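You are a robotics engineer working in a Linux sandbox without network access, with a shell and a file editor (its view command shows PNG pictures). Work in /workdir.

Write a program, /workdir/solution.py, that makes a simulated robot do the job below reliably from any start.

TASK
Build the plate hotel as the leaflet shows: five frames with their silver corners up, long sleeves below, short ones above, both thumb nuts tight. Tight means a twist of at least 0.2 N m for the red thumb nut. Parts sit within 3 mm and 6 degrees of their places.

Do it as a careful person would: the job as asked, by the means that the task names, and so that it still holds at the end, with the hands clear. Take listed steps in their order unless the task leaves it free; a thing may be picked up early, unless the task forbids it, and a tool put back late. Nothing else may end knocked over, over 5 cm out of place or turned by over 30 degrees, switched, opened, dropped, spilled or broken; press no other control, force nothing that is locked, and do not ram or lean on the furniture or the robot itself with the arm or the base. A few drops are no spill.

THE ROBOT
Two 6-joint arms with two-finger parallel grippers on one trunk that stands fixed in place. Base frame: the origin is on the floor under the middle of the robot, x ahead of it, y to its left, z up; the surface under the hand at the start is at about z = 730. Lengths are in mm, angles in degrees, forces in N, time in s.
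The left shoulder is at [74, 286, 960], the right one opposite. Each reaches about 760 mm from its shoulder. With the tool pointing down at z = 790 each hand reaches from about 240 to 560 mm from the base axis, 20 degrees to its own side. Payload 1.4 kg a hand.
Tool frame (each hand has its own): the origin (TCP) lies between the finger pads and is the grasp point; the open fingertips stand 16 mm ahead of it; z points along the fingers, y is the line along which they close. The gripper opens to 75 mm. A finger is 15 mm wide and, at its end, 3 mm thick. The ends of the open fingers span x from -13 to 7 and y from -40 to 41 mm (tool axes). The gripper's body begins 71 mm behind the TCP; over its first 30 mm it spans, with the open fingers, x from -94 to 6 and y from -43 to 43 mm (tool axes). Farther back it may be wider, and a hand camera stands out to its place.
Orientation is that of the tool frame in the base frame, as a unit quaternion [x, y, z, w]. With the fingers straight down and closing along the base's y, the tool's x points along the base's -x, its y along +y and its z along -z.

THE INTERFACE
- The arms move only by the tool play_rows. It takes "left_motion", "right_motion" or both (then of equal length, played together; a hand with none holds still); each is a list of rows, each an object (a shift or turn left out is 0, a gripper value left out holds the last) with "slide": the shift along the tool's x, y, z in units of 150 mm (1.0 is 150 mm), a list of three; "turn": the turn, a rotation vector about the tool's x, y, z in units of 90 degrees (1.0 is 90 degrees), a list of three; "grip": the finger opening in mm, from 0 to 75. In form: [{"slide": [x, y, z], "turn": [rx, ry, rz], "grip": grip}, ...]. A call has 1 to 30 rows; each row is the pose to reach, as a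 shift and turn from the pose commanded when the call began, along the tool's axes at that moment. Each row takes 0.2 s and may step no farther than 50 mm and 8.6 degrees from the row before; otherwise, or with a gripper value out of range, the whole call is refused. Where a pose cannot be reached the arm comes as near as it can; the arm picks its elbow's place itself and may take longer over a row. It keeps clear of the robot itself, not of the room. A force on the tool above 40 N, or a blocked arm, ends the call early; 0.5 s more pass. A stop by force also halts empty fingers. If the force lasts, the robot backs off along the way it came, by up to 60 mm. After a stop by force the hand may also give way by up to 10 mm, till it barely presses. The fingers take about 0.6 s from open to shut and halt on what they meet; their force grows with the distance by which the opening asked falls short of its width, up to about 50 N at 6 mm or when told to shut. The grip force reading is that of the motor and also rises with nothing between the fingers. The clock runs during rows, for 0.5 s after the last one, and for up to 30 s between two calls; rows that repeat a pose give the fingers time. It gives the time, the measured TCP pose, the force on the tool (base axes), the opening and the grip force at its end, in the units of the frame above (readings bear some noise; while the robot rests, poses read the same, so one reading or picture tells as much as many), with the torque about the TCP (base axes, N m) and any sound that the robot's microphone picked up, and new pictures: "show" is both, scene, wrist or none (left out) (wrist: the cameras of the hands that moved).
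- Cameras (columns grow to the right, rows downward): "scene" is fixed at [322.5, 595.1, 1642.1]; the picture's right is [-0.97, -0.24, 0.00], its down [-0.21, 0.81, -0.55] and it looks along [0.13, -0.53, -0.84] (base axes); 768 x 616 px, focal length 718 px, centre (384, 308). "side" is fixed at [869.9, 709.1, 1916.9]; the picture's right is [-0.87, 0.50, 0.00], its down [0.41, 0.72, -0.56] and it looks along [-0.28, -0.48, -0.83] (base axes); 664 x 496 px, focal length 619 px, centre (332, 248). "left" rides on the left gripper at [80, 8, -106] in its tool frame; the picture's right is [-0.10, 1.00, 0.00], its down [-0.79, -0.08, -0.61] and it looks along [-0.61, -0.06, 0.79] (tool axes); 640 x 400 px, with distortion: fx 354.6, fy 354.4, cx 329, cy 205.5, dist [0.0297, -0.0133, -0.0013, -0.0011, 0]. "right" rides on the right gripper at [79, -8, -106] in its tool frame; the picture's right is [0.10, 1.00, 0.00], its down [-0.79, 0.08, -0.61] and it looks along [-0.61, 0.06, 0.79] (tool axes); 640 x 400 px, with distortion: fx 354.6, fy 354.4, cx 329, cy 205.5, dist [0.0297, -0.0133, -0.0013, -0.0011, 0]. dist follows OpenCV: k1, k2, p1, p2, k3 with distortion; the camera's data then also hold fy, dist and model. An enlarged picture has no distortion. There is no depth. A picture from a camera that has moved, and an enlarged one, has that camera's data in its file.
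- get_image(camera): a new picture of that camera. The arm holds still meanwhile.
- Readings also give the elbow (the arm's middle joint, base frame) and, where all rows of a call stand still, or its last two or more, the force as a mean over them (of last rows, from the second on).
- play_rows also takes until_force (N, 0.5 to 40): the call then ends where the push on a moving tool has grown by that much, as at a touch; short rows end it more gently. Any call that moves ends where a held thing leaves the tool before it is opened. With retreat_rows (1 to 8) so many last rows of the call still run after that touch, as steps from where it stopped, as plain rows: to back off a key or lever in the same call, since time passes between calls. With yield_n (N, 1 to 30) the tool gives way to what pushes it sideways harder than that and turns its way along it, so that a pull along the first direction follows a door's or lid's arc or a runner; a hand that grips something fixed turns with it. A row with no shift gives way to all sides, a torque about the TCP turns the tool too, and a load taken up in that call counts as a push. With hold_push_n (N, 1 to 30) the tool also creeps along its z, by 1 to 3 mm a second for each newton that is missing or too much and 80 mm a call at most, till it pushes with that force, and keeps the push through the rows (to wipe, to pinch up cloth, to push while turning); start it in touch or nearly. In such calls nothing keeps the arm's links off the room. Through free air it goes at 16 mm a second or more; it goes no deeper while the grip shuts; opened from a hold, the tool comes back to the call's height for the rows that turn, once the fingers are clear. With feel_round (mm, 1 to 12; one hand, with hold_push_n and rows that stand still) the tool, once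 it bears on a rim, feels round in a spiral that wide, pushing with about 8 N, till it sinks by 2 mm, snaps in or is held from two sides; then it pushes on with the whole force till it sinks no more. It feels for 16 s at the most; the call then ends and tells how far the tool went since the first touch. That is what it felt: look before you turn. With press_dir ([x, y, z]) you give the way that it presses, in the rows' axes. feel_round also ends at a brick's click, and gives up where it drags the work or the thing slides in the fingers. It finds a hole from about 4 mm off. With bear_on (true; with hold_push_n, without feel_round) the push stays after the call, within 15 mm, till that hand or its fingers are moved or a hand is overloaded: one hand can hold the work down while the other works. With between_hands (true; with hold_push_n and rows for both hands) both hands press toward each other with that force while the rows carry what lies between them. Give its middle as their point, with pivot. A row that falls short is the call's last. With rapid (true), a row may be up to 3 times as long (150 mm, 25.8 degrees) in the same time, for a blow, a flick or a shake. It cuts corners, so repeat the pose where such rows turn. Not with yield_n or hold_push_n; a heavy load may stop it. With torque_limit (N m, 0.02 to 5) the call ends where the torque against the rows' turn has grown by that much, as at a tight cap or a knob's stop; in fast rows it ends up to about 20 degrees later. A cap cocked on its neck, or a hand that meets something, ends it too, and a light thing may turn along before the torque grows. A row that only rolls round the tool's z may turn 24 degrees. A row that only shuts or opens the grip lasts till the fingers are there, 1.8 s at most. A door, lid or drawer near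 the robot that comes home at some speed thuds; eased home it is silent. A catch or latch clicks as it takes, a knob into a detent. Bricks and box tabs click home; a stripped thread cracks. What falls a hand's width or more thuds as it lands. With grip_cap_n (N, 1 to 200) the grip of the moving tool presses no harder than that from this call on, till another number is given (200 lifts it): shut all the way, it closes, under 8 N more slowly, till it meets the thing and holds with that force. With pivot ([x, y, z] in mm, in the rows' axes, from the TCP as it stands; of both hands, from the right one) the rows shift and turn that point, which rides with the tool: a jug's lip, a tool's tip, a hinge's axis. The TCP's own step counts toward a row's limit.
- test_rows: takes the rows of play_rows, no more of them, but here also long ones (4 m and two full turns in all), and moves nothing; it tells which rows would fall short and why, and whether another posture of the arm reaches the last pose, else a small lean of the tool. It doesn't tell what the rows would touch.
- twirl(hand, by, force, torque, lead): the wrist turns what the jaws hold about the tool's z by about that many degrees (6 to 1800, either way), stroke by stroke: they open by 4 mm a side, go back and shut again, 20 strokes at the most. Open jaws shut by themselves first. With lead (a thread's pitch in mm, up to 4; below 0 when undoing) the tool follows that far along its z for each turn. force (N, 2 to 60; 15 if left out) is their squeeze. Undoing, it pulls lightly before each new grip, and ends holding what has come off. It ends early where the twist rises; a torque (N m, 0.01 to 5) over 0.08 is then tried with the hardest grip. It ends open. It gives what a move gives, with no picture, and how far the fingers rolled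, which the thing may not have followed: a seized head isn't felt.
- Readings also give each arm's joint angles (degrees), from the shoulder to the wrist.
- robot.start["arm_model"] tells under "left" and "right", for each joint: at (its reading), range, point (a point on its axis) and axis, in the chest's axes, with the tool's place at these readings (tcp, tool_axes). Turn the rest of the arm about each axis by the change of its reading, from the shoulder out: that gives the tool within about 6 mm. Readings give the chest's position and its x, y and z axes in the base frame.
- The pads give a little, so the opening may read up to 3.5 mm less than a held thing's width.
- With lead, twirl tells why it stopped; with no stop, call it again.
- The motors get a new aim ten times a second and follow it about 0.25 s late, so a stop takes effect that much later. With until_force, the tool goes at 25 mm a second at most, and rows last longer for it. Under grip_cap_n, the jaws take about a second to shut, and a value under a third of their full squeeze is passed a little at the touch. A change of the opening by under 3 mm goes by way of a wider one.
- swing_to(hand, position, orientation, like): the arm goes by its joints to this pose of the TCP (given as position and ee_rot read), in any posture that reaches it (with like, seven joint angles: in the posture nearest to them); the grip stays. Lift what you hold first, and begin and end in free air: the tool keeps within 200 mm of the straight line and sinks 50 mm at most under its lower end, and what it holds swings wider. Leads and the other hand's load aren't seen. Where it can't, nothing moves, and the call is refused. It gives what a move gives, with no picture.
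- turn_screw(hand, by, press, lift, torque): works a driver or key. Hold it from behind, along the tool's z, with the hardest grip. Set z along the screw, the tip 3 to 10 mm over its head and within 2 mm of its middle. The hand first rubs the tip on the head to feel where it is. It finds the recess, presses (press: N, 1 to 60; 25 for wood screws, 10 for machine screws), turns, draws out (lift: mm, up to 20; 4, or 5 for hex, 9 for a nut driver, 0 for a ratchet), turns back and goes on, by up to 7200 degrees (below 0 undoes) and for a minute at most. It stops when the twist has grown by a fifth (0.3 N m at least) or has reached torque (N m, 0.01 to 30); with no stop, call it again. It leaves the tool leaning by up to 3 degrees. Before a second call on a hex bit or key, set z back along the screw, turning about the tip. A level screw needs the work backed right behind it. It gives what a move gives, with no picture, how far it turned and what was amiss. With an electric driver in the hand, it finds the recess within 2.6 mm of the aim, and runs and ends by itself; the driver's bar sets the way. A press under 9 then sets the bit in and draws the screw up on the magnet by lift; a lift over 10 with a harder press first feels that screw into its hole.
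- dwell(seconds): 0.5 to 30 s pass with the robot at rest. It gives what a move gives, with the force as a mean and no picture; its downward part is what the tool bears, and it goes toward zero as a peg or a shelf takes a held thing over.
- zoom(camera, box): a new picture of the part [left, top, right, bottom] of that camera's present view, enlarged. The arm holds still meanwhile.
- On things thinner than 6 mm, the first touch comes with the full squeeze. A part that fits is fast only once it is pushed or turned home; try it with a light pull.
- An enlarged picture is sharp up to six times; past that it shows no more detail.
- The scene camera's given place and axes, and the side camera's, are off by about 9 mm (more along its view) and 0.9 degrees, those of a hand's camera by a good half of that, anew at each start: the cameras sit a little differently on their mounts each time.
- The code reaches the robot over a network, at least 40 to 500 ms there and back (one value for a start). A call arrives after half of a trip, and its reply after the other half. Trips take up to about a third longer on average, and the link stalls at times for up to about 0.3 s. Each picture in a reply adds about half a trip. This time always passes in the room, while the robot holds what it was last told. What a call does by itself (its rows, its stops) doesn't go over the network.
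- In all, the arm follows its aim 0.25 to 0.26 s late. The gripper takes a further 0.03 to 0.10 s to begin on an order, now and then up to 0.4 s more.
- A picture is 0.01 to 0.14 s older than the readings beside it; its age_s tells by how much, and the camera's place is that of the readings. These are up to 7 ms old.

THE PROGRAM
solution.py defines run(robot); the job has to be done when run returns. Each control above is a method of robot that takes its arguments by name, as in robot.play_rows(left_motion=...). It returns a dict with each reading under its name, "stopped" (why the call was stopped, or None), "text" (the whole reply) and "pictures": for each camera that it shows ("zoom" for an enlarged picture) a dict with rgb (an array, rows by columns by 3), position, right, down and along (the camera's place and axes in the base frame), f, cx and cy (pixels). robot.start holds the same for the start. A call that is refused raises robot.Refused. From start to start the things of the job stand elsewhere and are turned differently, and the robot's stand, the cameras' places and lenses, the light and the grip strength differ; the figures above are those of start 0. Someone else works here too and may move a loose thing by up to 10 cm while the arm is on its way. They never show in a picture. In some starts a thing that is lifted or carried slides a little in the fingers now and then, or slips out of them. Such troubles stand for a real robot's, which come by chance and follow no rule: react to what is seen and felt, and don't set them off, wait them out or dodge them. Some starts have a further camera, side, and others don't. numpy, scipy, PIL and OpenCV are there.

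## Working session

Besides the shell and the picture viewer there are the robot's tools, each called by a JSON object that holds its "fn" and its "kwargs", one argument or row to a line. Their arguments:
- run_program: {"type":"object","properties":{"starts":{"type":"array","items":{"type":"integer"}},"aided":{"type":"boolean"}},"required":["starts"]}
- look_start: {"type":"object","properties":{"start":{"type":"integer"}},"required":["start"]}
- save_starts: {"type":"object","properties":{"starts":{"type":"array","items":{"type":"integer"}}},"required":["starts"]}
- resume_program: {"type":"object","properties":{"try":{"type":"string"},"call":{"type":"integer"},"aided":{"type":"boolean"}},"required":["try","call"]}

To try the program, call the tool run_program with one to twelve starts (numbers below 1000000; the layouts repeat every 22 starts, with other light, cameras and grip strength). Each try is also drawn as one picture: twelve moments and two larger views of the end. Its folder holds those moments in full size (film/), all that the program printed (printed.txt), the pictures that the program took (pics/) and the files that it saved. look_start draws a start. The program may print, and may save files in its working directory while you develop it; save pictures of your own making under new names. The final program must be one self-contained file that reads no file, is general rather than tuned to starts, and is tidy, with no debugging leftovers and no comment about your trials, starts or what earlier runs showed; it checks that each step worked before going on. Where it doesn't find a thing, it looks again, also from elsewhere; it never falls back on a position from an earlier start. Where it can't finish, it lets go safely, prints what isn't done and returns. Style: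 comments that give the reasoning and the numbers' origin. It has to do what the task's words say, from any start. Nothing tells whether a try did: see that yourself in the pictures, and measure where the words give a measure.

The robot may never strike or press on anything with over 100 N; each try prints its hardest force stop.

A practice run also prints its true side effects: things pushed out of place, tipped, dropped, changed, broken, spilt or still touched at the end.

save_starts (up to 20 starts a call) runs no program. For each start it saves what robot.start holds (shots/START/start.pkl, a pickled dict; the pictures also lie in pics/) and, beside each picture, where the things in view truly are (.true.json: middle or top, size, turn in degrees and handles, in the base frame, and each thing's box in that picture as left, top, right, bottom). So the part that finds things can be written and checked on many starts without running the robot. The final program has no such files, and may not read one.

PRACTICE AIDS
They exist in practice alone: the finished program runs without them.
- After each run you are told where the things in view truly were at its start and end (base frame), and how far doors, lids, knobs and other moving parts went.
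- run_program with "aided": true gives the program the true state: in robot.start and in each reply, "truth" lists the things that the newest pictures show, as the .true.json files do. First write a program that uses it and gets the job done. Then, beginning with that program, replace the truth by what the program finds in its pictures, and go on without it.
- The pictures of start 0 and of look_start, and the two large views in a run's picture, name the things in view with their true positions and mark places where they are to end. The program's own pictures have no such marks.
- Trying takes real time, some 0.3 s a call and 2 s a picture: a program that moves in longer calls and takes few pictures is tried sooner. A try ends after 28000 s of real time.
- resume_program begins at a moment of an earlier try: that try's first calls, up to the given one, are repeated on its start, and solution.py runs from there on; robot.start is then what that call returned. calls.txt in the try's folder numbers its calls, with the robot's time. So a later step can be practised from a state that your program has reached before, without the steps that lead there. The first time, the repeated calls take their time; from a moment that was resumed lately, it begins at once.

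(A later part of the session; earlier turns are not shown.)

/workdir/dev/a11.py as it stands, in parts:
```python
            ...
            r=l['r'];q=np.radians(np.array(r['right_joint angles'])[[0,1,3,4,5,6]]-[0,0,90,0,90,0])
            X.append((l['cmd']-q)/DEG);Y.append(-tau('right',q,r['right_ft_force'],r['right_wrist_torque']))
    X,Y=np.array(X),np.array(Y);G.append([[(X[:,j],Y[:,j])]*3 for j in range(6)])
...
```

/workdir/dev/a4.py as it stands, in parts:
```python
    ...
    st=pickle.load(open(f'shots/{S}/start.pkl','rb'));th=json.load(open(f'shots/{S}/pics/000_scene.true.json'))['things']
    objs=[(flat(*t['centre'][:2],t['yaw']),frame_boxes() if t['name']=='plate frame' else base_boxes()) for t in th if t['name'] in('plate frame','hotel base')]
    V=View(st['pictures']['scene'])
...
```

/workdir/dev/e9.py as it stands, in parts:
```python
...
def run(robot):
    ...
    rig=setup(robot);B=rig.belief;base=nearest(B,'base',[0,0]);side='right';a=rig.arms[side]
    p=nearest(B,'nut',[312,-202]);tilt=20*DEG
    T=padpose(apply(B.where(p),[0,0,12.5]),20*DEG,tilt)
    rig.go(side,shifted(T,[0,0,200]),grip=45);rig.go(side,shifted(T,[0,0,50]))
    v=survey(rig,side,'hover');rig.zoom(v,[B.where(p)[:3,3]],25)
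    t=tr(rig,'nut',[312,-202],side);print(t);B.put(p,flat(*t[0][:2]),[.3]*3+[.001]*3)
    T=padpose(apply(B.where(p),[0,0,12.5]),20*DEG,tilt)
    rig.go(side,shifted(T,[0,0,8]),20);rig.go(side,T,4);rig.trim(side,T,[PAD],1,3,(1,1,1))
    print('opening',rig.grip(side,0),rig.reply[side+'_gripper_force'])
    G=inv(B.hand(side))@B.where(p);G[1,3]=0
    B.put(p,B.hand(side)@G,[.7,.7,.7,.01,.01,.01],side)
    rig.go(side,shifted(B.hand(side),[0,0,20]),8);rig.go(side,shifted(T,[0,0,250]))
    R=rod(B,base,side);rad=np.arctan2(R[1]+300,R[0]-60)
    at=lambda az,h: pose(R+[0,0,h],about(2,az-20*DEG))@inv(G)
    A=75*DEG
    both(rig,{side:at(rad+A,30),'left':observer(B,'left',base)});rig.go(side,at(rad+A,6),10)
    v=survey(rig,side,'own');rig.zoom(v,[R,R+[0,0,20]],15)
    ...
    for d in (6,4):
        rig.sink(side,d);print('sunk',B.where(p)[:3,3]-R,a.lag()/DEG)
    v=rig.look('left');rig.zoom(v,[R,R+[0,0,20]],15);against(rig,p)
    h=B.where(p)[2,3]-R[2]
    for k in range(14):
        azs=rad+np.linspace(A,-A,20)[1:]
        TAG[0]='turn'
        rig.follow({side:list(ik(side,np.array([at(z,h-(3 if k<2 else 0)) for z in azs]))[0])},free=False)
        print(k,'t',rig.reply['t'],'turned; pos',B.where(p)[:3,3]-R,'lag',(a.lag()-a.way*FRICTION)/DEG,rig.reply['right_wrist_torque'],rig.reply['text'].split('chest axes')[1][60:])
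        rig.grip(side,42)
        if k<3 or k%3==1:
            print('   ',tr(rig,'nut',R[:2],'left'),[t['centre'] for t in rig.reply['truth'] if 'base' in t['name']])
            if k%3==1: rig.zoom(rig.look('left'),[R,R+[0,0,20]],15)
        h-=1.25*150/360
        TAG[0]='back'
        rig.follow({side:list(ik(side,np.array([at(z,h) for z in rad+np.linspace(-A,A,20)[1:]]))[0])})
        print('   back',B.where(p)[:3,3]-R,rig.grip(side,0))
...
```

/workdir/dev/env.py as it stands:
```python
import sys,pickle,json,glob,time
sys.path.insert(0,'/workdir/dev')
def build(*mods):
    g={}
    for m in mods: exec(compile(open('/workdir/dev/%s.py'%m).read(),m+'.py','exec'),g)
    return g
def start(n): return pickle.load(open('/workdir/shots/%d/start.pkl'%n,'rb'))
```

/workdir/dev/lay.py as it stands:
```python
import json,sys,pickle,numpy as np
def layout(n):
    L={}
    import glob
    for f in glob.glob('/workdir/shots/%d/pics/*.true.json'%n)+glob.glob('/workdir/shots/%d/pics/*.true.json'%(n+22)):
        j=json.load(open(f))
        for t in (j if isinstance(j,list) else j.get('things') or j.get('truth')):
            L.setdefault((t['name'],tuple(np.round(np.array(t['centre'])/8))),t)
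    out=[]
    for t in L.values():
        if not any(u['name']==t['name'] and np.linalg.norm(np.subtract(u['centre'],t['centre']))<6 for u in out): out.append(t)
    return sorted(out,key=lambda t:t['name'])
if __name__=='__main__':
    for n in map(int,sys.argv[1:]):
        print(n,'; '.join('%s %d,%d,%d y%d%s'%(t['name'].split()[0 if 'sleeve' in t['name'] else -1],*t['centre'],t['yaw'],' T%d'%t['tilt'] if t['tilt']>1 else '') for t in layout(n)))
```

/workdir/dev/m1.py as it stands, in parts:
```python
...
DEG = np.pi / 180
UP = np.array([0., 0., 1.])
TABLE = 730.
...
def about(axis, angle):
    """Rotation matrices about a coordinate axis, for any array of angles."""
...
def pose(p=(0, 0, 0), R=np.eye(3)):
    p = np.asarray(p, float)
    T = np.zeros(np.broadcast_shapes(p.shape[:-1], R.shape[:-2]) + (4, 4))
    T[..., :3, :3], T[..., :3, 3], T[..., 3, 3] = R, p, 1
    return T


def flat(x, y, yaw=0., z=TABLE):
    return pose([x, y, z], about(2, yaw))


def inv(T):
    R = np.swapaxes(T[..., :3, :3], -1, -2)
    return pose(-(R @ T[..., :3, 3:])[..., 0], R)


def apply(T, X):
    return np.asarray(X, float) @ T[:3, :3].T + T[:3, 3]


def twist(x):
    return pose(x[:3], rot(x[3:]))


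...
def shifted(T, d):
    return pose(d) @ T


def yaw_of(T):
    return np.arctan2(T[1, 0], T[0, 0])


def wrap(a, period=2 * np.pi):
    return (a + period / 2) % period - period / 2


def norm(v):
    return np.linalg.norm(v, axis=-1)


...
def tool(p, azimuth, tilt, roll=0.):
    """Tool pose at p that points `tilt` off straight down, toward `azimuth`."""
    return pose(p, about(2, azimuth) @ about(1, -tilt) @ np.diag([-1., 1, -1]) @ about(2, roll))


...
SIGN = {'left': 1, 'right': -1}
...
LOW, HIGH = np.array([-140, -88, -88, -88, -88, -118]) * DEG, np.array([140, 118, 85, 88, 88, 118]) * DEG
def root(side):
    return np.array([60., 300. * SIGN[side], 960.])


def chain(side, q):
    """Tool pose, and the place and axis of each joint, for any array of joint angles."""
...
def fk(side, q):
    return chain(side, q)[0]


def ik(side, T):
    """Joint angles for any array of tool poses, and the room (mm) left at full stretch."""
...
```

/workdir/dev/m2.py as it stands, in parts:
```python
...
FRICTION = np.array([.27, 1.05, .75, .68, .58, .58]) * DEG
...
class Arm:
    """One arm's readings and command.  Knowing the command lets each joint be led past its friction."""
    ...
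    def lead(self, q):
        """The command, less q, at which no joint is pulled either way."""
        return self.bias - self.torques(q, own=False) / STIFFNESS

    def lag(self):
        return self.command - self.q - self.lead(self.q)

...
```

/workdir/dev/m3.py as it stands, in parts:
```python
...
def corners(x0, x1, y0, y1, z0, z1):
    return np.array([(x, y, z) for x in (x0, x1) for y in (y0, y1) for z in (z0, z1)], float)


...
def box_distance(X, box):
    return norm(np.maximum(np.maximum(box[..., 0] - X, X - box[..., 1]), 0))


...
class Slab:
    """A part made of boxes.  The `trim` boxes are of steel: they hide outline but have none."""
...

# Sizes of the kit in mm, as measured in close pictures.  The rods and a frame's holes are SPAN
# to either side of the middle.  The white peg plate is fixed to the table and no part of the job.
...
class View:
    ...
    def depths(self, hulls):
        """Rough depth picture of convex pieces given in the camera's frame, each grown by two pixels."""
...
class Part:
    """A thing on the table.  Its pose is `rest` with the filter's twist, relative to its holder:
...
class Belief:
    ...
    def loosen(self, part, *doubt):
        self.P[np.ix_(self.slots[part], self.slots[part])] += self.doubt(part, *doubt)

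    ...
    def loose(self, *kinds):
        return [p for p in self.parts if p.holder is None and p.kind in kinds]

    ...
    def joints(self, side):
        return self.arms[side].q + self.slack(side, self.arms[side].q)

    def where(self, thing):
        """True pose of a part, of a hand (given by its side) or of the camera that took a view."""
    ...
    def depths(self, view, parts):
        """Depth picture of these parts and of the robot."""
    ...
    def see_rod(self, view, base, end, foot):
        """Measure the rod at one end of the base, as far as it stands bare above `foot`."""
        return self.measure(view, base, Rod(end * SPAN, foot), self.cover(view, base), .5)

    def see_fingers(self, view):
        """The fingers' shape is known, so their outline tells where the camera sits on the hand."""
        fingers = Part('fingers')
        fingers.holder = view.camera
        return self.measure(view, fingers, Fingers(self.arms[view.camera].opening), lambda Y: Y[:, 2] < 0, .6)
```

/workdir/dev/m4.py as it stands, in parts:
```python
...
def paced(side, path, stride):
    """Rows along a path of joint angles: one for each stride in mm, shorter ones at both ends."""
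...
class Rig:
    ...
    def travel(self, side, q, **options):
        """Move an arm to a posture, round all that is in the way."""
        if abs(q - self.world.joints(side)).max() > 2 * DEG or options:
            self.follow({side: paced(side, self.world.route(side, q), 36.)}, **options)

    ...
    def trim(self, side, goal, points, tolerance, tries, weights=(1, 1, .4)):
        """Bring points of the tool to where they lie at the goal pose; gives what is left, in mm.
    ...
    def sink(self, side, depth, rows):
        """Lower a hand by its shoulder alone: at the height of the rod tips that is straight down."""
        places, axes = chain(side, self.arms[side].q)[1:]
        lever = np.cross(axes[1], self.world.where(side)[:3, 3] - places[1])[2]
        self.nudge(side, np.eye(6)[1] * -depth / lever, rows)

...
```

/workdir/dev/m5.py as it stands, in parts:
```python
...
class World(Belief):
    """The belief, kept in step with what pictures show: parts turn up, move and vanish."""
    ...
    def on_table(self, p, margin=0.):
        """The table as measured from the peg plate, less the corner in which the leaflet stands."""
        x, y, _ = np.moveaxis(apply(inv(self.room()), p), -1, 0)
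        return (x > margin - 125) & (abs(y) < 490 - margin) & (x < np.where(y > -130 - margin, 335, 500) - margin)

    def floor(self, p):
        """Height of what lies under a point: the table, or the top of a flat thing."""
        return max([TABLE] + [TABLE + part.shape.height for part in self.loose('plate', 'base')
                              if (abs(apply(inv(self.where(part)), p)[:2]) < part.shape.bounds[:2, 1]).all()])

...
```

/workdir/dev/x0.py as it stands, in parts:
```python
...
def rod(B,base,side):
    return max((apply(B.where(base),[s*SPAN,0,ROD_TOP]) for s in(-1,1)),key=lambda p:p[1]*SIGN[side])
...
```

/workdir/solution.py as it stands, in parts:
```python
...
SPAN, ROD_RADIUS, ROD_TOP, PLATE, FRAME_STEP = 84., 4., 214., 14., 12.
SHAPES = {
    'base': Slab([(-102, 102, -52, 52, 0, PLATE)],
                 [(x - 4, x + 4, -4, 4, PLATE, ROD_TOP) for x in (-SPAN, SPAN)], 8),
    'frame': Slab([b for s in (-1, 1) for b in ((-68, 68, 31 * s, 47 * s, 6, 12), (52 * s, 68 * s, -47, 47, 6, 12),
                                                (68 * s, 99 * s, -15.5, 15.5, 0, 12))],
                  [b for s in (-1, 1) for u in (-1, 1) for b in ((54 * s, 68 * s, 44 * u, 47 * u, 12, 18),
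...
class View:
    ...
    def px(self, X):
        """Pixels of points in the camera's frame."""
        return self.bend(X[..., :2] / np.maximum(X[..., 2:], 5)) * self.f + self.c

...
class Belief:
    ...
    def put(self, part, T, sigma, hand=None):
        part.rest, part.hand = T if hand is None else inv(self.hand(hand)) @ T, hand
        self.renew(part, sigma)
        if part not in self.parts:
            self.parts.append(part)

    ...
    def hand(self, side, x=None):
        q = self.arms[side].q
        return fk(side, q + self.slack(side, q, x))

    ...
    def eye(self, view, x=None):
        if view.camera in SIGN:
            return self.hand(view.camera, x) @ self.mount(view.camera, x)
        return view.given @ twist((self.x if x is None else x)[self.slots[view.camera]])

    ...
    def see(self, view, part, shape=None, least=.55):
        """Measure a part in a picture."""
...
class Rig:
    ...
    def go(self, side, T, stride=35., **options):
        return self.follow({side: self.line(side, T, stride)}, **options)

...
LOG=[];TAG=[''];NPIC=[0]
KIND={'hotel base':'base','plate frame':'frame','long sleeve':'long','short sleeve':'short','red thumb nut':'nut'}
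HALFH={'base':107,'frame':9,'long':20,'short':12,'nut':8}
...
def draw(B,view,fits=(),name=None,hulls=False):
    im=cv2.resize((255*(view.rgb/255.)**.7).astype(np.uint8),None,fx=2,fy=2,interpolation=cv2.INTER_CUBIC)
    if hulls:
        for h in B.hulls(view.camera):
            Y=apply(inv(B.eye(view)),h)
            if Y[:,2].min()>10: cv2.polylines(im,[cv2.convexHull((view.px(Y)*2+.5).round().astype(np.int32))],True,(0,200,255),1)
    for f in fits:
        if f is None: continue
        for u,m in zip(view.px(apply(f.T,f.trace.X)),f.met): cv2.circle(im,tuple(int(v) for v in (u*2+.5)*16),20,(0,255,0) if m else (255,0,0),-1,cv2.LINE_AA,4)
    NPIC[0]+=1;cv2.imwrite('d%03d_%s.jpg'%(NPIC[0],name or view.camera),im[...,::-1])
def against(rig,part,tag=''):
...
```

```bash
cd /workdir/dev; cat > m6.py <<'E'


# ---------------------------------------------------------------- planning

class Mishap(Exception):
    """A step did not go as planned."""


OTHER = {'left': 'right', 'right': 'left'}
# Gaps are told apart up to FAR.  PAD is the middle of the pads' tips in the tool frame, HOVER the
# height above a grasp from which the hand takes its last look and at which it clears standing sleeves.
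FAR, PAD, HOVER = 30., np.array([-2.5, 0, 12.]), 55.
# The room that the finished hotel takes up.
TOWER = Slab('dark', [(-102, 102, -52, 52, 0, 218)], [], 8)
# The least height of the hand's pads on a rod's smooth shank when it carries the base.
SHANK = 165.


def beads(a, b, n, radius):
    return np.c_[np.linspace(a, b, n), np.full(n, radius)]


@lru_cache(None)
def hand_balls(side):
    """Balls (x, y, z, radius) in the tool frame that cover the shut hand, and the way in which each opens."""
    finger = np.concatenate([beads((6 - r, y, z), (x + r, y, z), 4, r) for z, x, y, r in (
        (14.5, -10, 1.5, 2.5), (9, -14, 2, 3), (3, -20, 2.5, 3.5), (-4, -26, 3.5, 4.5), (-13, -34, 5, 6),
        (-24, -43, 8, 8), (-38, -55, 11, 11), (-56, -75, 14, 14))])
    y = 9 * SIGN[side]
    body = np.concatenate([beads((x, -30, -86), (x, 30, -86), 4, 19) for x in (-9, -32, -56, -79)] + [
        beads((0, -38, -63), (0, 38, -63), 6, 10), beads((-44, 0, -115), (-44, 0, -175), 3, 37),
        beads((5, y, -122), (70, y, -122), 7, 10), [(92, y, -122, 18)]])
    opens = np.outer(np.repeat([.5, -.5, 0], [len(finger), len(finger), len(body)]), [0, 1, 0, 0])
    return np.r_[finger, finger * [1, -1, 1, 1], body], opens


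def balls(side, q, opening, held=np.zeros((0, 3))):
    """The balls of a hand, the points that it holds, and its arm, for an array of postures."""
    T, places, axes = chain(side, q)
    shut, opens = hand_balls(side)
    own = np.r_[shut + opens * opening, np.c_[held, np.full(len(held), 2)]]
    own = np.dstack([own[:, :3] @ T[:, :3, :3].transpose(0, 2, 1) + T[:, None, :3, 3], np.tile(own[:, 3], (len(q), 1))])
    shoulder, elbow, knuckle, wrist = places[:, 1:5].transpose(1, 0, 2)
    links = ((shoulder + elbow) / 2, elbow, 3, 38), (elbow, knuckle, 7, 42), (knuckle, wrist - 70 * axes[:, 4], 3, 40)
    return np.hstack([own] + [np.dstack([np.linspace(a, b, n, axis=1), np.full((len(q), n), r)]) for a, b, n, r in links])


def spread(points, poses):
    """Points as balls, at each of an array of poses."""
    X = points @ poses[:, :3, :3].transpose(0, 2, 1) + poses[:, None, :3, 3]
    return np.dstack([X, np.zeros(X.shape[:2])])


class Cloud:
    """Balls as an obstacle."""

    def __init__(self, cloud):
        self.centres, self.radii = cloud[:, :3], cloud[:, 3]
        self.bounds = np.stack([(self.centres.T - self.radii).min(1), (self.centres.T + self.radii).max(1)], -1)

    def distance(self, X):
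        return (norm(X[:, None] - self.centres) - self.radii).min(1)


def gap(cloud, shape, T=np.eye(4)):
    """For each row of balls, its least distance from a shape at T."""
    extent = apply(T, corners(*shape.bounds.ravel()))
    reach = cloud[..., 3:] + FAR
    row, column = np.nonzero(((cloud[..., :3] + reach > extent.min(0)) & (cloud[..., :3] - reach < extent.max(0))).all(-1))
    out, near = np.full(len(cloud), FAR), cloud[row, column]
    np.minimum.at(out, row, shape.distance(apply(inv(T), near[:, :3])) - near[:, 3])
    return out


def holding(p, azimuth, tilt):
    """The tool pose that has its pads at p."""
    return tool(p, azimuth, tilt) @ pose(-PAD)


def bearing(side, p):
    """Distance and direction of a place from a shoulder."""
    d = np.asarray(p)[..., :2] - root(side)[:2]
    return norm(d), np.arctan2(d[..., 1], d[..., 0])


def spun(T, angles):
    """A pose turned about the upright through its origin."""
    return pose(T[:3, 3], about(2, np.asarray(angles, float)) @ T[:3, :3])


class Grasp:
    """The tool's pose in a part's frame when it holds it (`held`), and when it comes to take it."""

    def __init__(self, pad, azimuth, tilt, width, threads, cost=0., askew=0):
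        self.held, self.coming = (holding(pad, a * DEG, tilt * DEG) for a in (azimuth, azimuth + askew))
        self.width, self.opening, self.threads, self.cost = width, width + 18 + abs(askew) / 3, threads, cost


@lru_cache(None)
def grasps(kind, side, lying):
    """A tilted hand reaches farther and can follow a part farther down its rod, but its camera hangs lower."""
    if kind == 'frame':
        # Across an ear and the short bar behind it, a frame can't droop and the rod passes between the
        # fingers.  The other grasps only serve to fetch it; one that comes askew turns the frame as it shuts.
        spots = [((75.5, 0, 11), 47, a) for a in (-90, 90)] + [
            ((x, y, z), width, a) for x, y, z, width in ((-38, 39, 10, 16), (0, 39, 10, 16), (38, 39, 10, 16), (86, 0, 8, 31))
            for a in (0, 180)]
        return [Grasp(pad, azimuth, tilt, width, azimuth == -90 * SIGN[side] and not askew,
                      abs(tilt - 38) / 3 + abs(askew) + (width != 47) * abs(pad[0]) / 4, askew)
                for pad, width, azimuth in spots for tilt in (22, 28, 34, 40, 45, 50) for askew in (0, -16, 16)
                if tilt > 40 or not askew]
    width, height = 2 * SHAPES[kind].radius, {'long': 28, 'short': 16, 'nut': 13}[kind]
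    if lying:
        return [Grasp((0, 0, height), 0, tilt, width, tilt <= 100, abs(tilt - 75) / 3) for tilt in range(60, 141, 10)]
    # At the very end of its reach the hand takes a sleeve by its top, with the very tips.
    return [Grasp((0, 0, height), 0, tilt, width, True, abs(tilt - 37) / 2) for tilt in (15, 22, 28, 33, 38, 44, 50, 56)] + [
        Grasp((-2, 0, SHAPES[kind].height - 4), 0, tilt, width, False, tilt / 2) for tilt in (54, 58, 61)]


class Hold:
    """One way to take a part that stands at `stance`: its cost, the arm's balls, the parts in the way."""

    def __init__(self, part, side, grasp, stance, cost, cloud):
        self.part, self.side, self.grasp, self.stance, self.cost, self.cloud = part, side, grasp, stance, cost, cloud
        self.blockers, self.shut_in = [], False


class Planner(World):
    """Chooses grasps, places, viewpoints and ways by reach and by clearance."""

    def base(self):
        return self.loose('base')[0]

    def held(self, side):
        return next((p for p in self.parts if p.holder == side), None)

    def stack(self):
        return [p for p in self.parts if isinstance(p.holder, Part)]

    def end(self, side):
        """Each arm serves the rod on its own side; this is the way to that rod along the base's x."""
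        return np.sign(self.where(self.base())[1, 0]) * SIGN[side]

    def top(self, side):
        """How high the base and what is stacked on it reach at a side's rod."""
        return SHAPES['base'].height + sum(p.shape.height for p in self.stack() if p.rest[0, 3] * self.end(side) > -9)

    def seat(self, kind, side, foot, azimuth=0.):
        """A part's pose on a side's rod, its foot so high above the table, held from this azimuth."""
        T = self.where(self.base()) @ pose([0, 0, foot], about(2, (self.end(side) < 0) * np.pi))
        return T if kind == 'frame' else pose(apply(T, [SPAN, 0, 0]), about(2, np.asarray(azimuth, float)))

    def postures(self, side, T):
        """Joint angles for tool poses, and a cost that grows toward the ends of reach and is endless beyond."""
        q, room = ik(side, T)
        read = q - self.x[self.slots[side, 'zero']]
        spare = np.minimum(read - LOW, HIGH - read).min(-1) / DEG
        cost = 60 / np.maximum(room, 1) + 40 / np.maximum(spare, 1) + 8 * q[..., 4] ** 2
        return q, np.where((room > 2.5) & (spare > 4) & (abs(q[..., 4]) < 75 * DEG), cost, np.inf)

    def cloud(self, side, q):
        """Balls of an arm with what it now holds."""
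        part = self.held(side)
        held = [] if part is None else [apply(inv(self.where(side)) @ self.where(part), part.shape.skin)]
        return balls(side, q, self.arms[side].opening, *held)

    def room_gap(self, cloud):
        """Distance from the table, from the walls and the leaflet as they stand about the peg plate, and from the trunk."""
        x, y, z = apply(inv(self.room()), cloud[..., :3]).transpose(2, 0, 1)
        leaflet = np.hypot(np.maximum(335 + z / 5 - x, 0), np.maximum(-130 - y, 0))
        gaps = [z, 515 - abs(y), leaflet, box_distance(cloud[..., :3], TRUNK) - 12]
        return np.minimum((np.min(gaps, 0) - cloud[..., 3]).min(1), FAR)

    def clearance(self, cloud, but=(), arm=None):
        """Distance from the room, from all parts that no hand holds, and from an arm as it stands."""
        gaps = [gap(cloud, p.shape, self.where(p)) for p in self.parts if p.holder not in SIGN and p not in but]
        if arm:
            gaps.append(gap(cloud, Cloud(self.cloud(arm, self.joints(arm)[None])[0] + [0, 0, 0, 12])))
        return np.min([self.room_gap(cloud)] + gaps, 0)

    def route(self, side, goal):
        """The shortest clear way to a posture, by a raised and drawn-in posture near each end."""
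        ends, stops = np.array([self.joints(side), goal]), []
        for q in ends:
            T, moves = fk(side, q), np.array([(back, up) for back in (0, 50, 110, 190) for up in (0, 40, 90, 160, 250)])
            vias = pose(moves[:, 1:] * UP - moves[:, :1] * about(2, q[0])[:, 0]) @ T
            upright = tool(vias[:, :3, 3], q[0], 25 * DEG)
            vias, cost = self.postures(side, np.r_[vias[1:], upright])
            stops.append([q] + list(vias[np.isfinite(cost)]))
        # The way keeps 22 mm clear, except near its ends, where it must only not come closer.
        least, tips = self.clearance(self.cloud(side, ends), arm=OTHER[side]), fk(side, ends)[:, :3, 3]

        @lru_cache(None)
        def shortfall(a, b):
            q = paced(side, np.array([a, b]), 14.)
            wanted = (least - 2 + .25 * norm(fk(side, q)[:, None, :3, 3] - tips)).min(1).clip(None, 22)
            return (wanted - self.clearance(self.cloud(side, q), arm=OTHER[side])).max()

        paths = [np.array([ends[0], a, b, goal]) for a in stops[0] for b in stops[1]]
        paths.sort(key=lambda path: norm(np.diff(path, axis=0) * [2, 2, 1.5, 1, 1, .7]).sum())
        for leeway in (0, 8):
            for path in paths:
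                if all(shortfall(tuple(path[i]), tuple(path[i + 1])) < leeway for i in (0, 2, 1)):
                    return path
        raise Mishap('there is no clear way for the %s arm' % side)

    def lying(self, part):
        return abs(self.where(part)[2, 2]) < .7

    def stances(self, part, side):
        """The poses that a part may be taken to stand at, as it looks alike in all of them."""
        T, middle = self.where(part), self.middle(part)
        if part.kind == 'frame':
            return spun(T, [0, np.pi])
        if self.lying(part):
            turns = about(2, np.arctan2(T[1, 2], T[0, 2]) + np.array([0, np.pi])) @ about(1, np.pi / 2)
        else:
            turns = about(2, bearing(side, middle)[1] + np.arange(-105, 106, 15) * DEG)
        return pose(middle - part.shape.height / 2 * turns[..., 2], turns)

    def holds(self, part):
        """All ways in which a hand can reach a loose part without meeting anything fixed."""
        out = []
        for side in SIGN:
            stances = self.stances(part, side)
            for grasp in grasps(part.kind, side, self.lying(part)):
                q, cost = self.postures(side, np.array([stances, pose(HOVER * UP) @ stances]) @ grasp.coming)
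                for i in np.flatnonzero(np.isfinite(cost.sum(0))):
                    out.append(Hold(part, side, grasp, stances[i], grasp.cost + cost[:, i].max(),
                                    balls(side, q[:, i], grasp.opening).reshape(-1, 4)))
        if not out:
            return []
        cloud = np.array([hold.cloud for hold in out])
        fixed = np.minimum(self.room_gap(cloud), gap(cloud, part.shape, self.where(part)) + 3)
        for other in self.parts:
            if other is not part and other.holder not in SIGN:
                gaps = gap(cloud, other.shape, self.where(other))
                if other.kind == 'plate':
                    fixed = np.minimum(fixed, gaps)
                for i in np.flatnonzero(gaps < 12):
                    out[i].cost += 12 - max(gaps[i], 0)
                    if other.kind == 'base' or other.holder is not None:
                        out[i].shut_in |= gaps[i] < 8
                    elif gaps[i] < 3 and other.kind != 'plate':
                        out[i].blockers.append(other)
        for hold, least in zip(out, fixed):
            hold.cost += 2 * max(5 - least, 0) + 100 * len(hold.blockers)
        return sorted((hold for hold, least in zip(out, fixed) if least > .5), key=lambda hold: hold.cost)

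    def threading(self, kind, side, held, width):
        """The cost of putting a part that is held so on a side's rod, and the azimuth to do it from."""
        azimuths = bearing(side, self.seat('nut', side, 0)[:3, 3])[1] + np.array([0, -12, 12]) * DEG
        seats = np.array([self.seat(kind, side, ROD_TOP + h, a) for a in azimuths for h in (24, -10)])
        q, cost = self.postures(side, seats @ held)
        cost = cost.reshape(-1, 2).max(1) + np.where(self.clearance(balls(side, q[1::2], width + 16)) > 0, 0, np.inf)
        if kind == 'nut':
            stroke = np.ptp(self.stroke(side, held))
            cost += 25 / stroke ** 2 if stroke > 50 * DEG else np.inf
        return cost.min(), azimuths[cost.argmin()]

    def stroke(self, side, held):
        """The azimuths between which a hand can turn a nut on its rod, the anticlockwise one first."""
        azimuths = bearing(side, self.seat('nut', side, 0)[:3, 3])[1] + np.arange(-75, 76, 5) * DEG
        q, cost = self.postures(side, self.seat('nut', side, ROD_TOP - 5, azimuths) @ held)
        bad = (cost > 25) | (self.clearance(balls(side, q, 44), but=self.stack()) < 4)
        first, last = (np.argmax(np.r_[half[1:], True]) for half in (bad[15:], bad[15::-1]))
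        return azimuths[15 + first], azimuths[15 - last]

    def depth(self, side, held, kind, azimuth, opening):
        """The least height of its foot to which a hand can follow a part down its rod."""
        feet = np.linspace(ROD_TOP - 10, self.top(side) + .5, 30)
        q, cost = self.postures(side, np.array([self.seat(kind, side, foot, azimuth) for foot in feet]) @ held)
        bad = np.isinf(cost) | (self.clearance(balls(side, q, opening)) < 3)
        return feet[np.argmax(np.r_[bad[1:], True])]

    def best_hold(self, part, side):
        """The cheapest way for a side to take a part and thread it, with its cost."""
        known, best = {}, (np.inf, None)
        for hold in self.holds(part):
            if hold.side == side and hold.grasp.threads and not hold.shut_in and hold.cost < best[0]:
                if hold.grasp not in known:
                    known[hold.grasp] = self.threading(part.kind, side, hold.grasp.held, hold.grasp.width)[0]
                best = min(best, (hold.cost + known[hold.grasp], hold), key=lambda option: option[0])
        return best

    def fetching(self, part):
        """The ways to take a part only to put it elsewhere."""
        return [hold for hold in self.holds(part) if not hold.shut_in]

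    def spot(self, hold, sides, keep):
        """A free place for a part at which this hold can set it down, and from which one of the sides can thread it.

        `keep` lists further shapes, with their poses, that it has to stay clear of."""
        part, side = hold.part, hold.side
        middle = hold.stance @ [0, 0, part.shape.height / 2, 1]
        rise = part.shape.radius if self.lying(part) else part.shape.height / 2
        grid = np.stack(np.meshgrid(np.arange(220, 640, 20.), np.arange(-480, 481, 20.), TABLE + rise), -1).reshape(-1, 3)
        poses = pose(grid[self.on_table(grid, 25), None], about(2, np.arange(24) * 15 * DEG)) @ shifted(hold.stance, -middle[:3])
        poses = poses.reshape(-1, 4, 4)
        q, cost = self.postures(side, poses @ hold.grasp.held)
        # A part is easiest to take some 420 mm from the shoulder, a frame across the arm, a lying sleeve along it.
        for served in sides:
            distance, direction = bearing(served, poses[:, :3, 3])
            axis = poses[:, :2, 2 if self.lying(part) else 1]
            askew = abs(wrap(np.arctan2(axis[:, 1], axis[:, 0]) - direction, np.pi)) / DEG
            cost += (abs(distance - 420) / 5 + askew / 3 * (self.lying(part) or part.kind == 'frame')) / len(sides)
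        cost += norm(poses[:, :3, 3] - hold.stance[:3, 3]) / 40
        poses, q, cost = (a[np.isfinite(cost)] for a in (poses, q, cost))
        skin = spread(part.shape.skin, poses)
        others = keep + [(p.shape, self.where(p)) for p in self.parts if p.holder is None and p is not part]
        free = np.min([gap(skin, *other) for other in others], 0)
        cost += (FAR - free) + np.where((free > 14) & self.on_table(skin[..., :3], 15).all(1), 0, np.inf)
        order = np.argsort(cost)[:min(np.isfinite(cost).sum(), 600)]
        order = order[self.clearance(balls(side, q[order], hold.grasp.opening), but=[part]) > .5]
        was, tried = part.rest, []
        try:
            for T in poses[order]:
                if len(tried) < 30 and not any(abs(T - old).max() < 1 and abs(T - old)[:3, :3].max() < .5 for old in tried):
                    part.rest = T @ inv(twist(self.x[self.slots[part]]))
                    if min(self.best_hold(part, served)[0] for served in sides) < 90:
                        return T
                    tried.append(T)
        finally:
            part.rest = was
        return None

    def station(self):
        """Where the base should stand, or None for where it is, and the parts to fetch away before that."""
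        base, room, stack = self.base(), self.room(), self.stack()
        places = [self.where(base)]
        if self.top('left') < SHANK + 10 and self.top('right') < SHANK + 10:
            places += [flat(room[0, 3] + x, y, yaw * DEG)
                       for x in (110, 140, 175) for y in range(-120, 121, 30) for yaw in (72, 90, 108)]
        cost, chores = np.zeros(len(places)), [[] for _ in places]
        for i, T in enumerate(places):
            rods = sorted(apply(T, [(end * SPAN, 0, 0) for end in BOTH]), key=lambda p: -p[1])
            # Beyond 560 mm from its shoulder a hand has no room to turn a nut; it takes frames square to the base.
            far = max(bearing(side, rod)[0] for side, rod in zip(SIGN, rods))
            askew = abs(wrap(yaw_of(T) - np.pi / 2, np.pi)) / DEG
            cost[i] = 1.5 * max(far - 500, 0) + 2 * askew + 300 * (far > 565 or askew > 20) + (i > 0) * (60 + 40 * len(stack))
        for part in self.loose('plate', 'frame', 'long', 'short', 'nut'):
            skin, holds = spread(part.shape.skin, self.where(part)[None]), [] if part.kind == 'plate' else self.holds(part)
            now = min([hold.cost for hold in holds if not hold.shut_in], default=np.inf)
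            cloud = np.array([hold.cloud for hold in holds[::len(holds) // 40 + 1]])
            for i, T in enumerate(places):
                under = i > 0 and gap(skin, TOWER, T)[0] < 10
                if under and not holds:
                    cost[i] = np.inf
                elif under or holds and gap(cloud, TOWER, T).max() < 10:
                    cost[i] += min(20 + now / 2, 900)
                    chores[i].append((now, part))
        i = cost.argmin()
        say('station', i, places[i][:2, 3], yaw_of(places[i]) / DEG, cost[i], 'stay', cost[0], [(p.kind, self.where(p)[:2, 3].round(), round(c, 0)) for c, p in chores[i]])  # DEV
        return places[i] if i else None, [part for now, part in sorted(chores[i], key=lambda c: c[0]) if now < np.inf]

    def carrying(self, goal):
        """For each hand the postures, from above its rod to above that rod's new place, that carry the base there."""
        start, height, options = self.where(self.base()), max(SHANK, self.top('left') + 22, self.top('right') + 22), []
        for end in BOTH:
            turn = wrap(yaw_of(goal) + (end * goal[1, 0] < 0) * np.pi - yaw_of(start))
            way = [pose(start[:3, 3] + t * (goal - start)[:3, 3] + lift * UP, about(2, yaw_of(start) + t * turn))
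                   for t, lift in [(0, 0)] + [(t, HOVER) for t in np.linspace(0, 1, 7)] + [(1, 0)]]
            ways = {side: [] for side in SIGN}
            for side in SIGN:
                pads = np.array([apply(T, [end * SIGN[side] * SPAN, 0, height]) for T in way])
                for tilt, aside in np.ndindex(4, 3):
                    T = holding(pads, bearing(side, pads)[1] + (aside - 1) * 20 * DEG, (35 + 10 * tilt) * DEG)
                    q, cost = self.postures(side, T)
                    cloud = balls(side, q, 40)
                    if min(gap(cloud[k:k + 1], SHAPES['base'], way[k])[0] for k in range(len(way))) > 5:
                        ways[side].append((cost.max() + tilt, q, cloud))
            for a in ways['left']:
                for b in ways['right']:
                    apart = min(gap(x[None], Cloud(y))[0] for x, y in zip(a[2], b[2])) if a[0] + b[0] < np.inf else 0
                    if apart > 18 and self.clearance(np.r_[a[2], b[2]], but=[self.base()] + self.stack()).min() > 8:
                        options.append((a[0] + b[0] + 10 * abs(turn) - apart, {'left': a[1], 'right': b[1]}, way[-1]))
        if not options:
            raise Mishap('the hands cannot carry the base')
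        return min(options, key=lambda option: option[0])[1:]

    def viewpoint(self, side, points, busy):
        """A posture from which a side's camera sees the points well, across the line of the other, busy hand."""
        aim, worker = points.mean(0), self.cloud(OTHER[side], busy[None])[0]
        azimuth, rise, distance, pitch, aside = (a.ravel() for a in np.meshgrid(
            np.arange(24) * 15 * DEG, np.array([18, 30, 44]) * DEG, [240, 300, 370], np.array([16, 28]) * DEG,
            np.array([-18, 0, 18]) * DEG))
        # The camera looks 38 degrees off the fingers, which fill the far half of its picture.
        eyes = aim - distance[:, None] * tool(aim, azimuth, np.pi / 2 - rise)[:, :3, 2]
        T = tool(eyes, azimuth + aside, np.pi / 2 - rise - pitch) @ pose(-self.mounts[side][:3, 3])
        q, cost = self.postures(side, T)
        line = fk(OTHER[side], busy)[:3, :3] @ [0, 1, 0]
        cost += distance / 12 + rise / DEG / 4 + 15 * abs(aside) - 40 * (about(2, azimuth)[:, :, 0] @ line) ** 2
        q, cost, T, eyes = (a[np.isfinite(cost)] for a in (q, cost, T, eyes))
        cloud = balls(side, q, 75)
        cost += np.where(np.minimum(self.clearance(cloud), gap(cloud, Cloud(worker + [0, 0, 0, 20]))) > 25, 0, np.inf)
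        shown = self.views_of(side, T, points) & ~self.behind(eyes, points, worker[worker[:, 3] > 2])
        cost += 80 * (1 - shown.mean(1))
        if not np.isfinite(cost).any():
            raise Mishap('the %s hand finds no place to look from' % side)
        return q[cost.argmin()]

    def views_of(self, side, T, points):
        """Which points a hand's camera has in its picture from each tool pose; it sees 42 by 29 degrees to each side."""
        X = spread(points, inv(T @ self.mounts[side]))
        return (abs(X[..., :2]) < X[..., 2:3] * [.8, .5]).all(-1)

    @staticmethod
    def behind(eyes, points, cloud):
        """Which points the balls hide from each eye."""
        rays = (points - eyes[:, None])[:, :, None]
        to = (cloud[:, :3] - eyes[:, None])[:, None]
        t = np.clip((rays * to).sum(-1) / (rays * rays).sum(-1), 0, 1)
        return (norm(to - t[..., None] * rays) < cloud[:, 3]).any(-1)
E
cat > m7.py <<'E'


# ---------------------------------------------------------------- the job

# The leaflet's order, from the base up.
ORDER = ['frame', 'long', 'long'] * 2 + ['frame', 'short', 'short'] * 2 + ['frame', 'nut', 'nut']
NAMES = {'base': 'base', 'frame': 'frame', 'long': 'long sleeve', 'short': 'short sleeve', 'nut': 'thumb nut'}
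# In kg, from how far the arms sag under them.
MASS = {'base': 1., 'frame': .25, 'long': .02, 'short': .01, 'nut': .01}
# Pad place, azimuth and tilt for the left hand: out of the other's way, and places to look over the table from.
PARKED = (310, 310, 1010), 0, 8
LOOKOUTS = [((400, 250, 900), 10, 5), ((420, 200, 1010), -35, 10), ((380, 330, 860), 25, 15), ((280, 170, 980), -60, -5),
            ((500, 300, 960), 0, 15), ((300, 380, 930), 50, -10)]


class Job(Rig):
    def __init__(self, robot):
        super().__init__(robot)
        self.tight = set()

    # -- looking

    def survey(self, camera):
        view = self.look(camera)
        if camera in SIGN and self.world.held(camera) is None:
            self.world.see_fingers(view)
        seen = self.world.survey(view)
        show(self, view)  # DEV
        return seen

    def posture(self, side, place):
        (x, y, z), azimuth, tilt = place
        return ik(side, tool([x, y * SIGN[side], z], azimuth * SIGN[side] * DEG, tilt * DEG))[0]

    def park(self, *sides):
        for side in sides:
            self.travel(side, self.posture(side, PARKED))

    def tour(self, places):
        """Look over the table with both hands, and from above while they are out of the way."""
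        for side in SIGN:
            for q in (self.posture(side, place) for place in places):
                if self.world.clearance(balls(side, q[None], 75), arm=OTHER[side])[0] > 25:
                    self.travel(side, q, grip=75)
                    self.survey(side)
            self.park(side)
        for camera in self.views:
            self.survey(camera)

    def get_ready(self):
        """Find the parts.  Seeing the same ones from several postures also shows how each arm's readings err."""
        world = self.world
        for side in SIGN:
            world.see_fingers(self.views[side])
        for camera in sorted(self.views, key=lambda name: name in SIGN):
            world.survey(self.views[camera])
            show(self, self.views[camera])  # DEV
        for side in SIGN:
            self.take_charge(side)
        self.park(*SIGN)
        self.tour(LOOKOUTS[:4])

    # -- taking and setting down

    def take(self, hold):
        """Pick a part up, and measure how it sits in the hand."""
        world, part, side, grasp = self.world, hold.part, hold.side, hold.grasp
        say('take', part.kind, side, hold.stance[:3, 3], 'cost', hold.cost, 'tilt', np.arccos(-(hold.stance @ grasp.coming)[2, 2]) / DEG, 'width', grasp.width)  # DEV
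        self.park(OTHER[side])
        self.travel(side, ik(side, shifted(hold.stance @ grasp.coming, HOVER * UP))[0], grip=grasp.opening)
        world.loosen(part, 3, .3, 3, .3)
        if part not in self.survey(side):
            raise Mishap('the %s is not where it was' % NAMES[part.kind])
        stance = min(world.stances(part, side), key=lambda T: norm(norm((T - hold.stance)[:3, :3])))
        if norm(stance[:3, 3] - hold.stance[:3, 3]) > 12 or abs(stance - hold.stance)[:3, :3].max() > .2:
            raise Mishap('the %s has been moved' % NAMES[part.kind])
        T = stance @ grasp.coming
        self.go(side, shifted(T, 9 * UP), 20)
        self.go(side, T, 5)
        self.trim(side, T, [PAD], 1.2, 2, (1, .6, 1))
        self.grip([side], 0)
        say('  shut', self.arms[side].opening, self.reply[side + '_gripper_force'])  # DEV
        if not self.grips(side, grasp.width):
            raise Mishap('the fingers missed the %s' % NAMES[part.kind])
        # The fingers centre the part between them; along their pads it stays where it stood.
        off = (apply(inv(world.where(side)), apply(T, PAD)) - PAD) * [1, 0, 1]
        world.put(part, world.where(side) @ pose(off) @ inv(grasp.held), self.unsure(part, 1), side)
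        self.arms[side].load = MASS[part.kind], part.rest[:3, 3]
        self.go(side, shifted(world.where(side), 15 * UP), 8)
        self.go(side, shifted(T, HOVER * UP), 20)
        self.check_hold(side, grasp.width)

    @staticmethod
    def unsure(part, times):
        """Doubt about a held part's pose.  A frame is held by one end, so a small turn moves its middle."""
        return np.array([2.5, 2.5, 1.5, 2] if part.kind == 'frame' else [1.2, 1.2, 2, 2]) * times

    def grips(self, side, width):
        """The pads give by up to 3.5 mm."""
        return -4.5 < self.arms[side].opening - width < 2

    def check_hold(self, side, width):
        """Look at a held part.  It may have slid, so the search is wider than the doubt about it."""
        world, part = self.world, self.world.held(side)
        view = self.look(side)
        world.loosen(part, *self.unsure(part, .5))
        if self.grips(side, width) and not world.see(view, part).taken:
            world.loosen(part, *self.unsure(part, 3))
            if not world.see(view, part).taken:
                show(self, view)  # DEV
                raise Mishap('the %s is not seen in the hand' % NAMES[part.kind])
        show(self, view)  # DEV
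        if not self.grips(side, width):
            raise Mishap('the %s has slipped out' % NAMES[part.kind])
        return view

    def placing(self, side, T):
        """The tool pose that has the held part at T."""
        return T @ inv(self.world.where(self.world.held(side))) @ self.world.where(side)

    def let_go(self, side, opening, T, doubt, holder=None):
        part = self.world.held(side)
        self.arms[side].load = 0., np.zeros(3)
        self.grip([side], opening)
        self.world.put(part, T, doubt, holder)

    def set_down(self, side, T, opening):
        self.travel(side, ik(side, self.placing(side, shifted(T, HOVER * UP)))[0])
        self.go(side, self.placing(side, shifted(T, 7 * UP)), 18)
        self.go(side, self.placing(side, shifted(T, -1.5 * UP)), 3, free=False)
        self.let_go(side, opening, T, (4, .3, 4, .3))
        self.go(side, shifted(self.world.where(side), HOVER * UP), 18)
        self.survey(side)

    def fetch(self, part, sides, keep):
        """Put a part where it is out of the way and easy to take; what hinders that goes first."""
        world = self.world
        for _ in range(3):
            holds = world.fetching(part)
            if not holds or not holds[0].blockers:
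                break
            part, sides, keep = holds[0].blockers[0], SIGN, keep + [(Cloud(holds[0].cloud), np.eye(4))]
        tried = set()
        for hold in holds:
            if not hold.blockers and (hold.side, hold.grasp) not in tried and len(tried) < 8:
                tried.add((hold.side, hold.grasp))
                T = world.spot(hold, sides, keep)
                if T is not None:
                    say('fetch to', T[:3, 3], yaw_of(T) / DEG)  # DEV
                    self.take(hold)
                    return self.set_down(hold.side, T, hold.grasp.opening)
        raise Mishap('a %s cannot be fetched' % NAMES[part.kind])

    def carry_base(self, goal):
        """Lift the base by its rods, one in each hand, over the loose parts to its working place."""
        world, base = self.world, self.world.base()
        ways, goal = world.carrying(goal)
        say('carry', world.where(base)[:3, 3], goal[:3, 3], yaw_of(goal) / DEG)  # DEV
        start = world.where(base)
        for side, way in ways.items():
            T = fk(side, way[0])
            self.travel(side, ik(side, shifted(T, -45 * about(2, way[0][0])[:, 0] + 15 * UP))[0], grip=40)
            world.loosen(base, 2, 0, 1)
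            self.survey(side)
        if norm(world.where(base)[:3, 3] - start[:3, 3]) > 8 or abs(wrap(yaw_of(world.where(base)) - yaw_of(start))) > .1:
            raise Mishap('the base has been moved')
        ways, goal = world.carrying(goal)

        def both(legs, stride, **options):
            fine = {side: np.r_[[world.joints(side)], legs(way)] for side, way in ways.items()}
            n = max(len(paced(side, path, stride)) for side, path in fine.items())
            t = np.interp(np.arange(1, n + 1), [0, n - 1, n], [0, 1 - .3 / n, 1]) * (len(fine['left']) - 1)
            self.follow({side: np.stack([np.interp(t, np.arange(len(path)), q) for q in path.T], -1)
                         for side, path in fine.items()}, **options)

        both(lambda way: way[:1], 15)
        self.grip(SIGN, 0)
        say('  shut', [a.opening for a in self.arms.values()])  # DEV
        if not all(self.grips(side, 2 * ROD_RADIUS) for side in SIGN):
            raise Mishap('the fingers missed a rod')
        for arm in self.arms.values():
            arm.load = sum(MASS[p.kind] for p in [base] + world.stack()) / 2, PAD
        both(lambda way: way[1:2], 8, free=False)
        say('  lifted', [((a.lag() - a.way * FRICTION) / DEG, world.where(s)[:3, 3] - fk(s, ways[s][1])[:3, 3]) for s, a in self.arms.items()])  # DEV
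        both(lambda way: way[2:-1], 14, free=False)
        both(lambda way: way[-1:], 6, free=False)
        for arm in self.arms.values():
            arm.load = 0., np.zeros(3)
        both(lambda way: way[-1:], 6, free=False)
        self.grip(SIGN, 40)
        world.put(base, goal, (5, .1, 3, .05))
        for side in SIGN:
            T = world.where(side)
            self.go(side, shifted(T, -45 * about(2, world.joints(side)[0])[:, 0] + 15 * UP), 15)
            self.survey(side)

    # -- threading

    def measure_at_rod(self, side, width, points):
        """Measure the held part against the rods, from its own hand and, across that, from the other."""
        world, part, base, other = self.world, self.world.held(side), self.world.base(), OTHER[side]
        served = SIGN if part.kind == 'frame' else [side]
        world.loosen(base, .7, 0, .3)
        view = self.check_hold(side, width)
        world.see(view, base)
        world.see_rod(view, base, world.end(side), max(world.top(side), ROD_TOP - 70))
        show(self, view, 'rod')  # DEV
        view = self.look(other)
        world.see(view, base)
        world.see(view, part)
        show(self, view, 'obs')  # DEV
        view = self.zoom(other, points, 15)
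        fits = [world.see(view, part)] + [
            world.see_rod(view, base, world.end(s), max(world.top(s), ROD_TOP - 70)) for s in served]
        show(self, view, 'zoom')  # DEV
        return all(fit.taken for fit in fits)

    def thread(self, side, grasp):
        """Put the held part on its rod, or a frame on both, and follow it down as far as the hand can."""
        world, part, other = self.world, self.world.held(side), OTHER[side]
        kind, holes = part.kind, np.array([(SPAN, 0, 0), (-SPAN, 0, 0)] if part.kind == 'frame' else [(0., 0, 0)])
        held = lambda: inv(world.where(part)) @ world.where(side)
        cost, azimuth = world.threading(kind, side, held(), grasp.width)
        if cost == np.inf:
            raise Mishap('the %s sits badly in the hand' % NAMES[kind])
        at = lambda foot: world.seat(kind, side, foot, azimuth) @ held()
        tips = apply(world.seat(kind, side, ROD_TOP, azimuth), holes)
        points = np.concatenate([tips + h * UP for h in (-30, -10, 8)] + [
            apply(world.seat(kind, side, ROD_TOP + 6, azimuth), part.shape.skin[::len(part.shape.skin) // 8])])
        self.travel(side, ik(side, at(ROD_TOP + 24))[0])
        self.travel(other, world.viewpoint(other, points, ik(side, at(ROD_TOP + 6))[0]), grip=75)
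        for attempt in range(4):
            self.go(side, at(ROD_TOP + 7), 8)
            for _ in range(3):
                sure = self.measure_at_rod(side, grasp.width, points)
                before = apply(world.where(part), holes)
                left = self.trim(side, at(ROD_TOP + 6), apply(inv(held()), holes), .7, 4)
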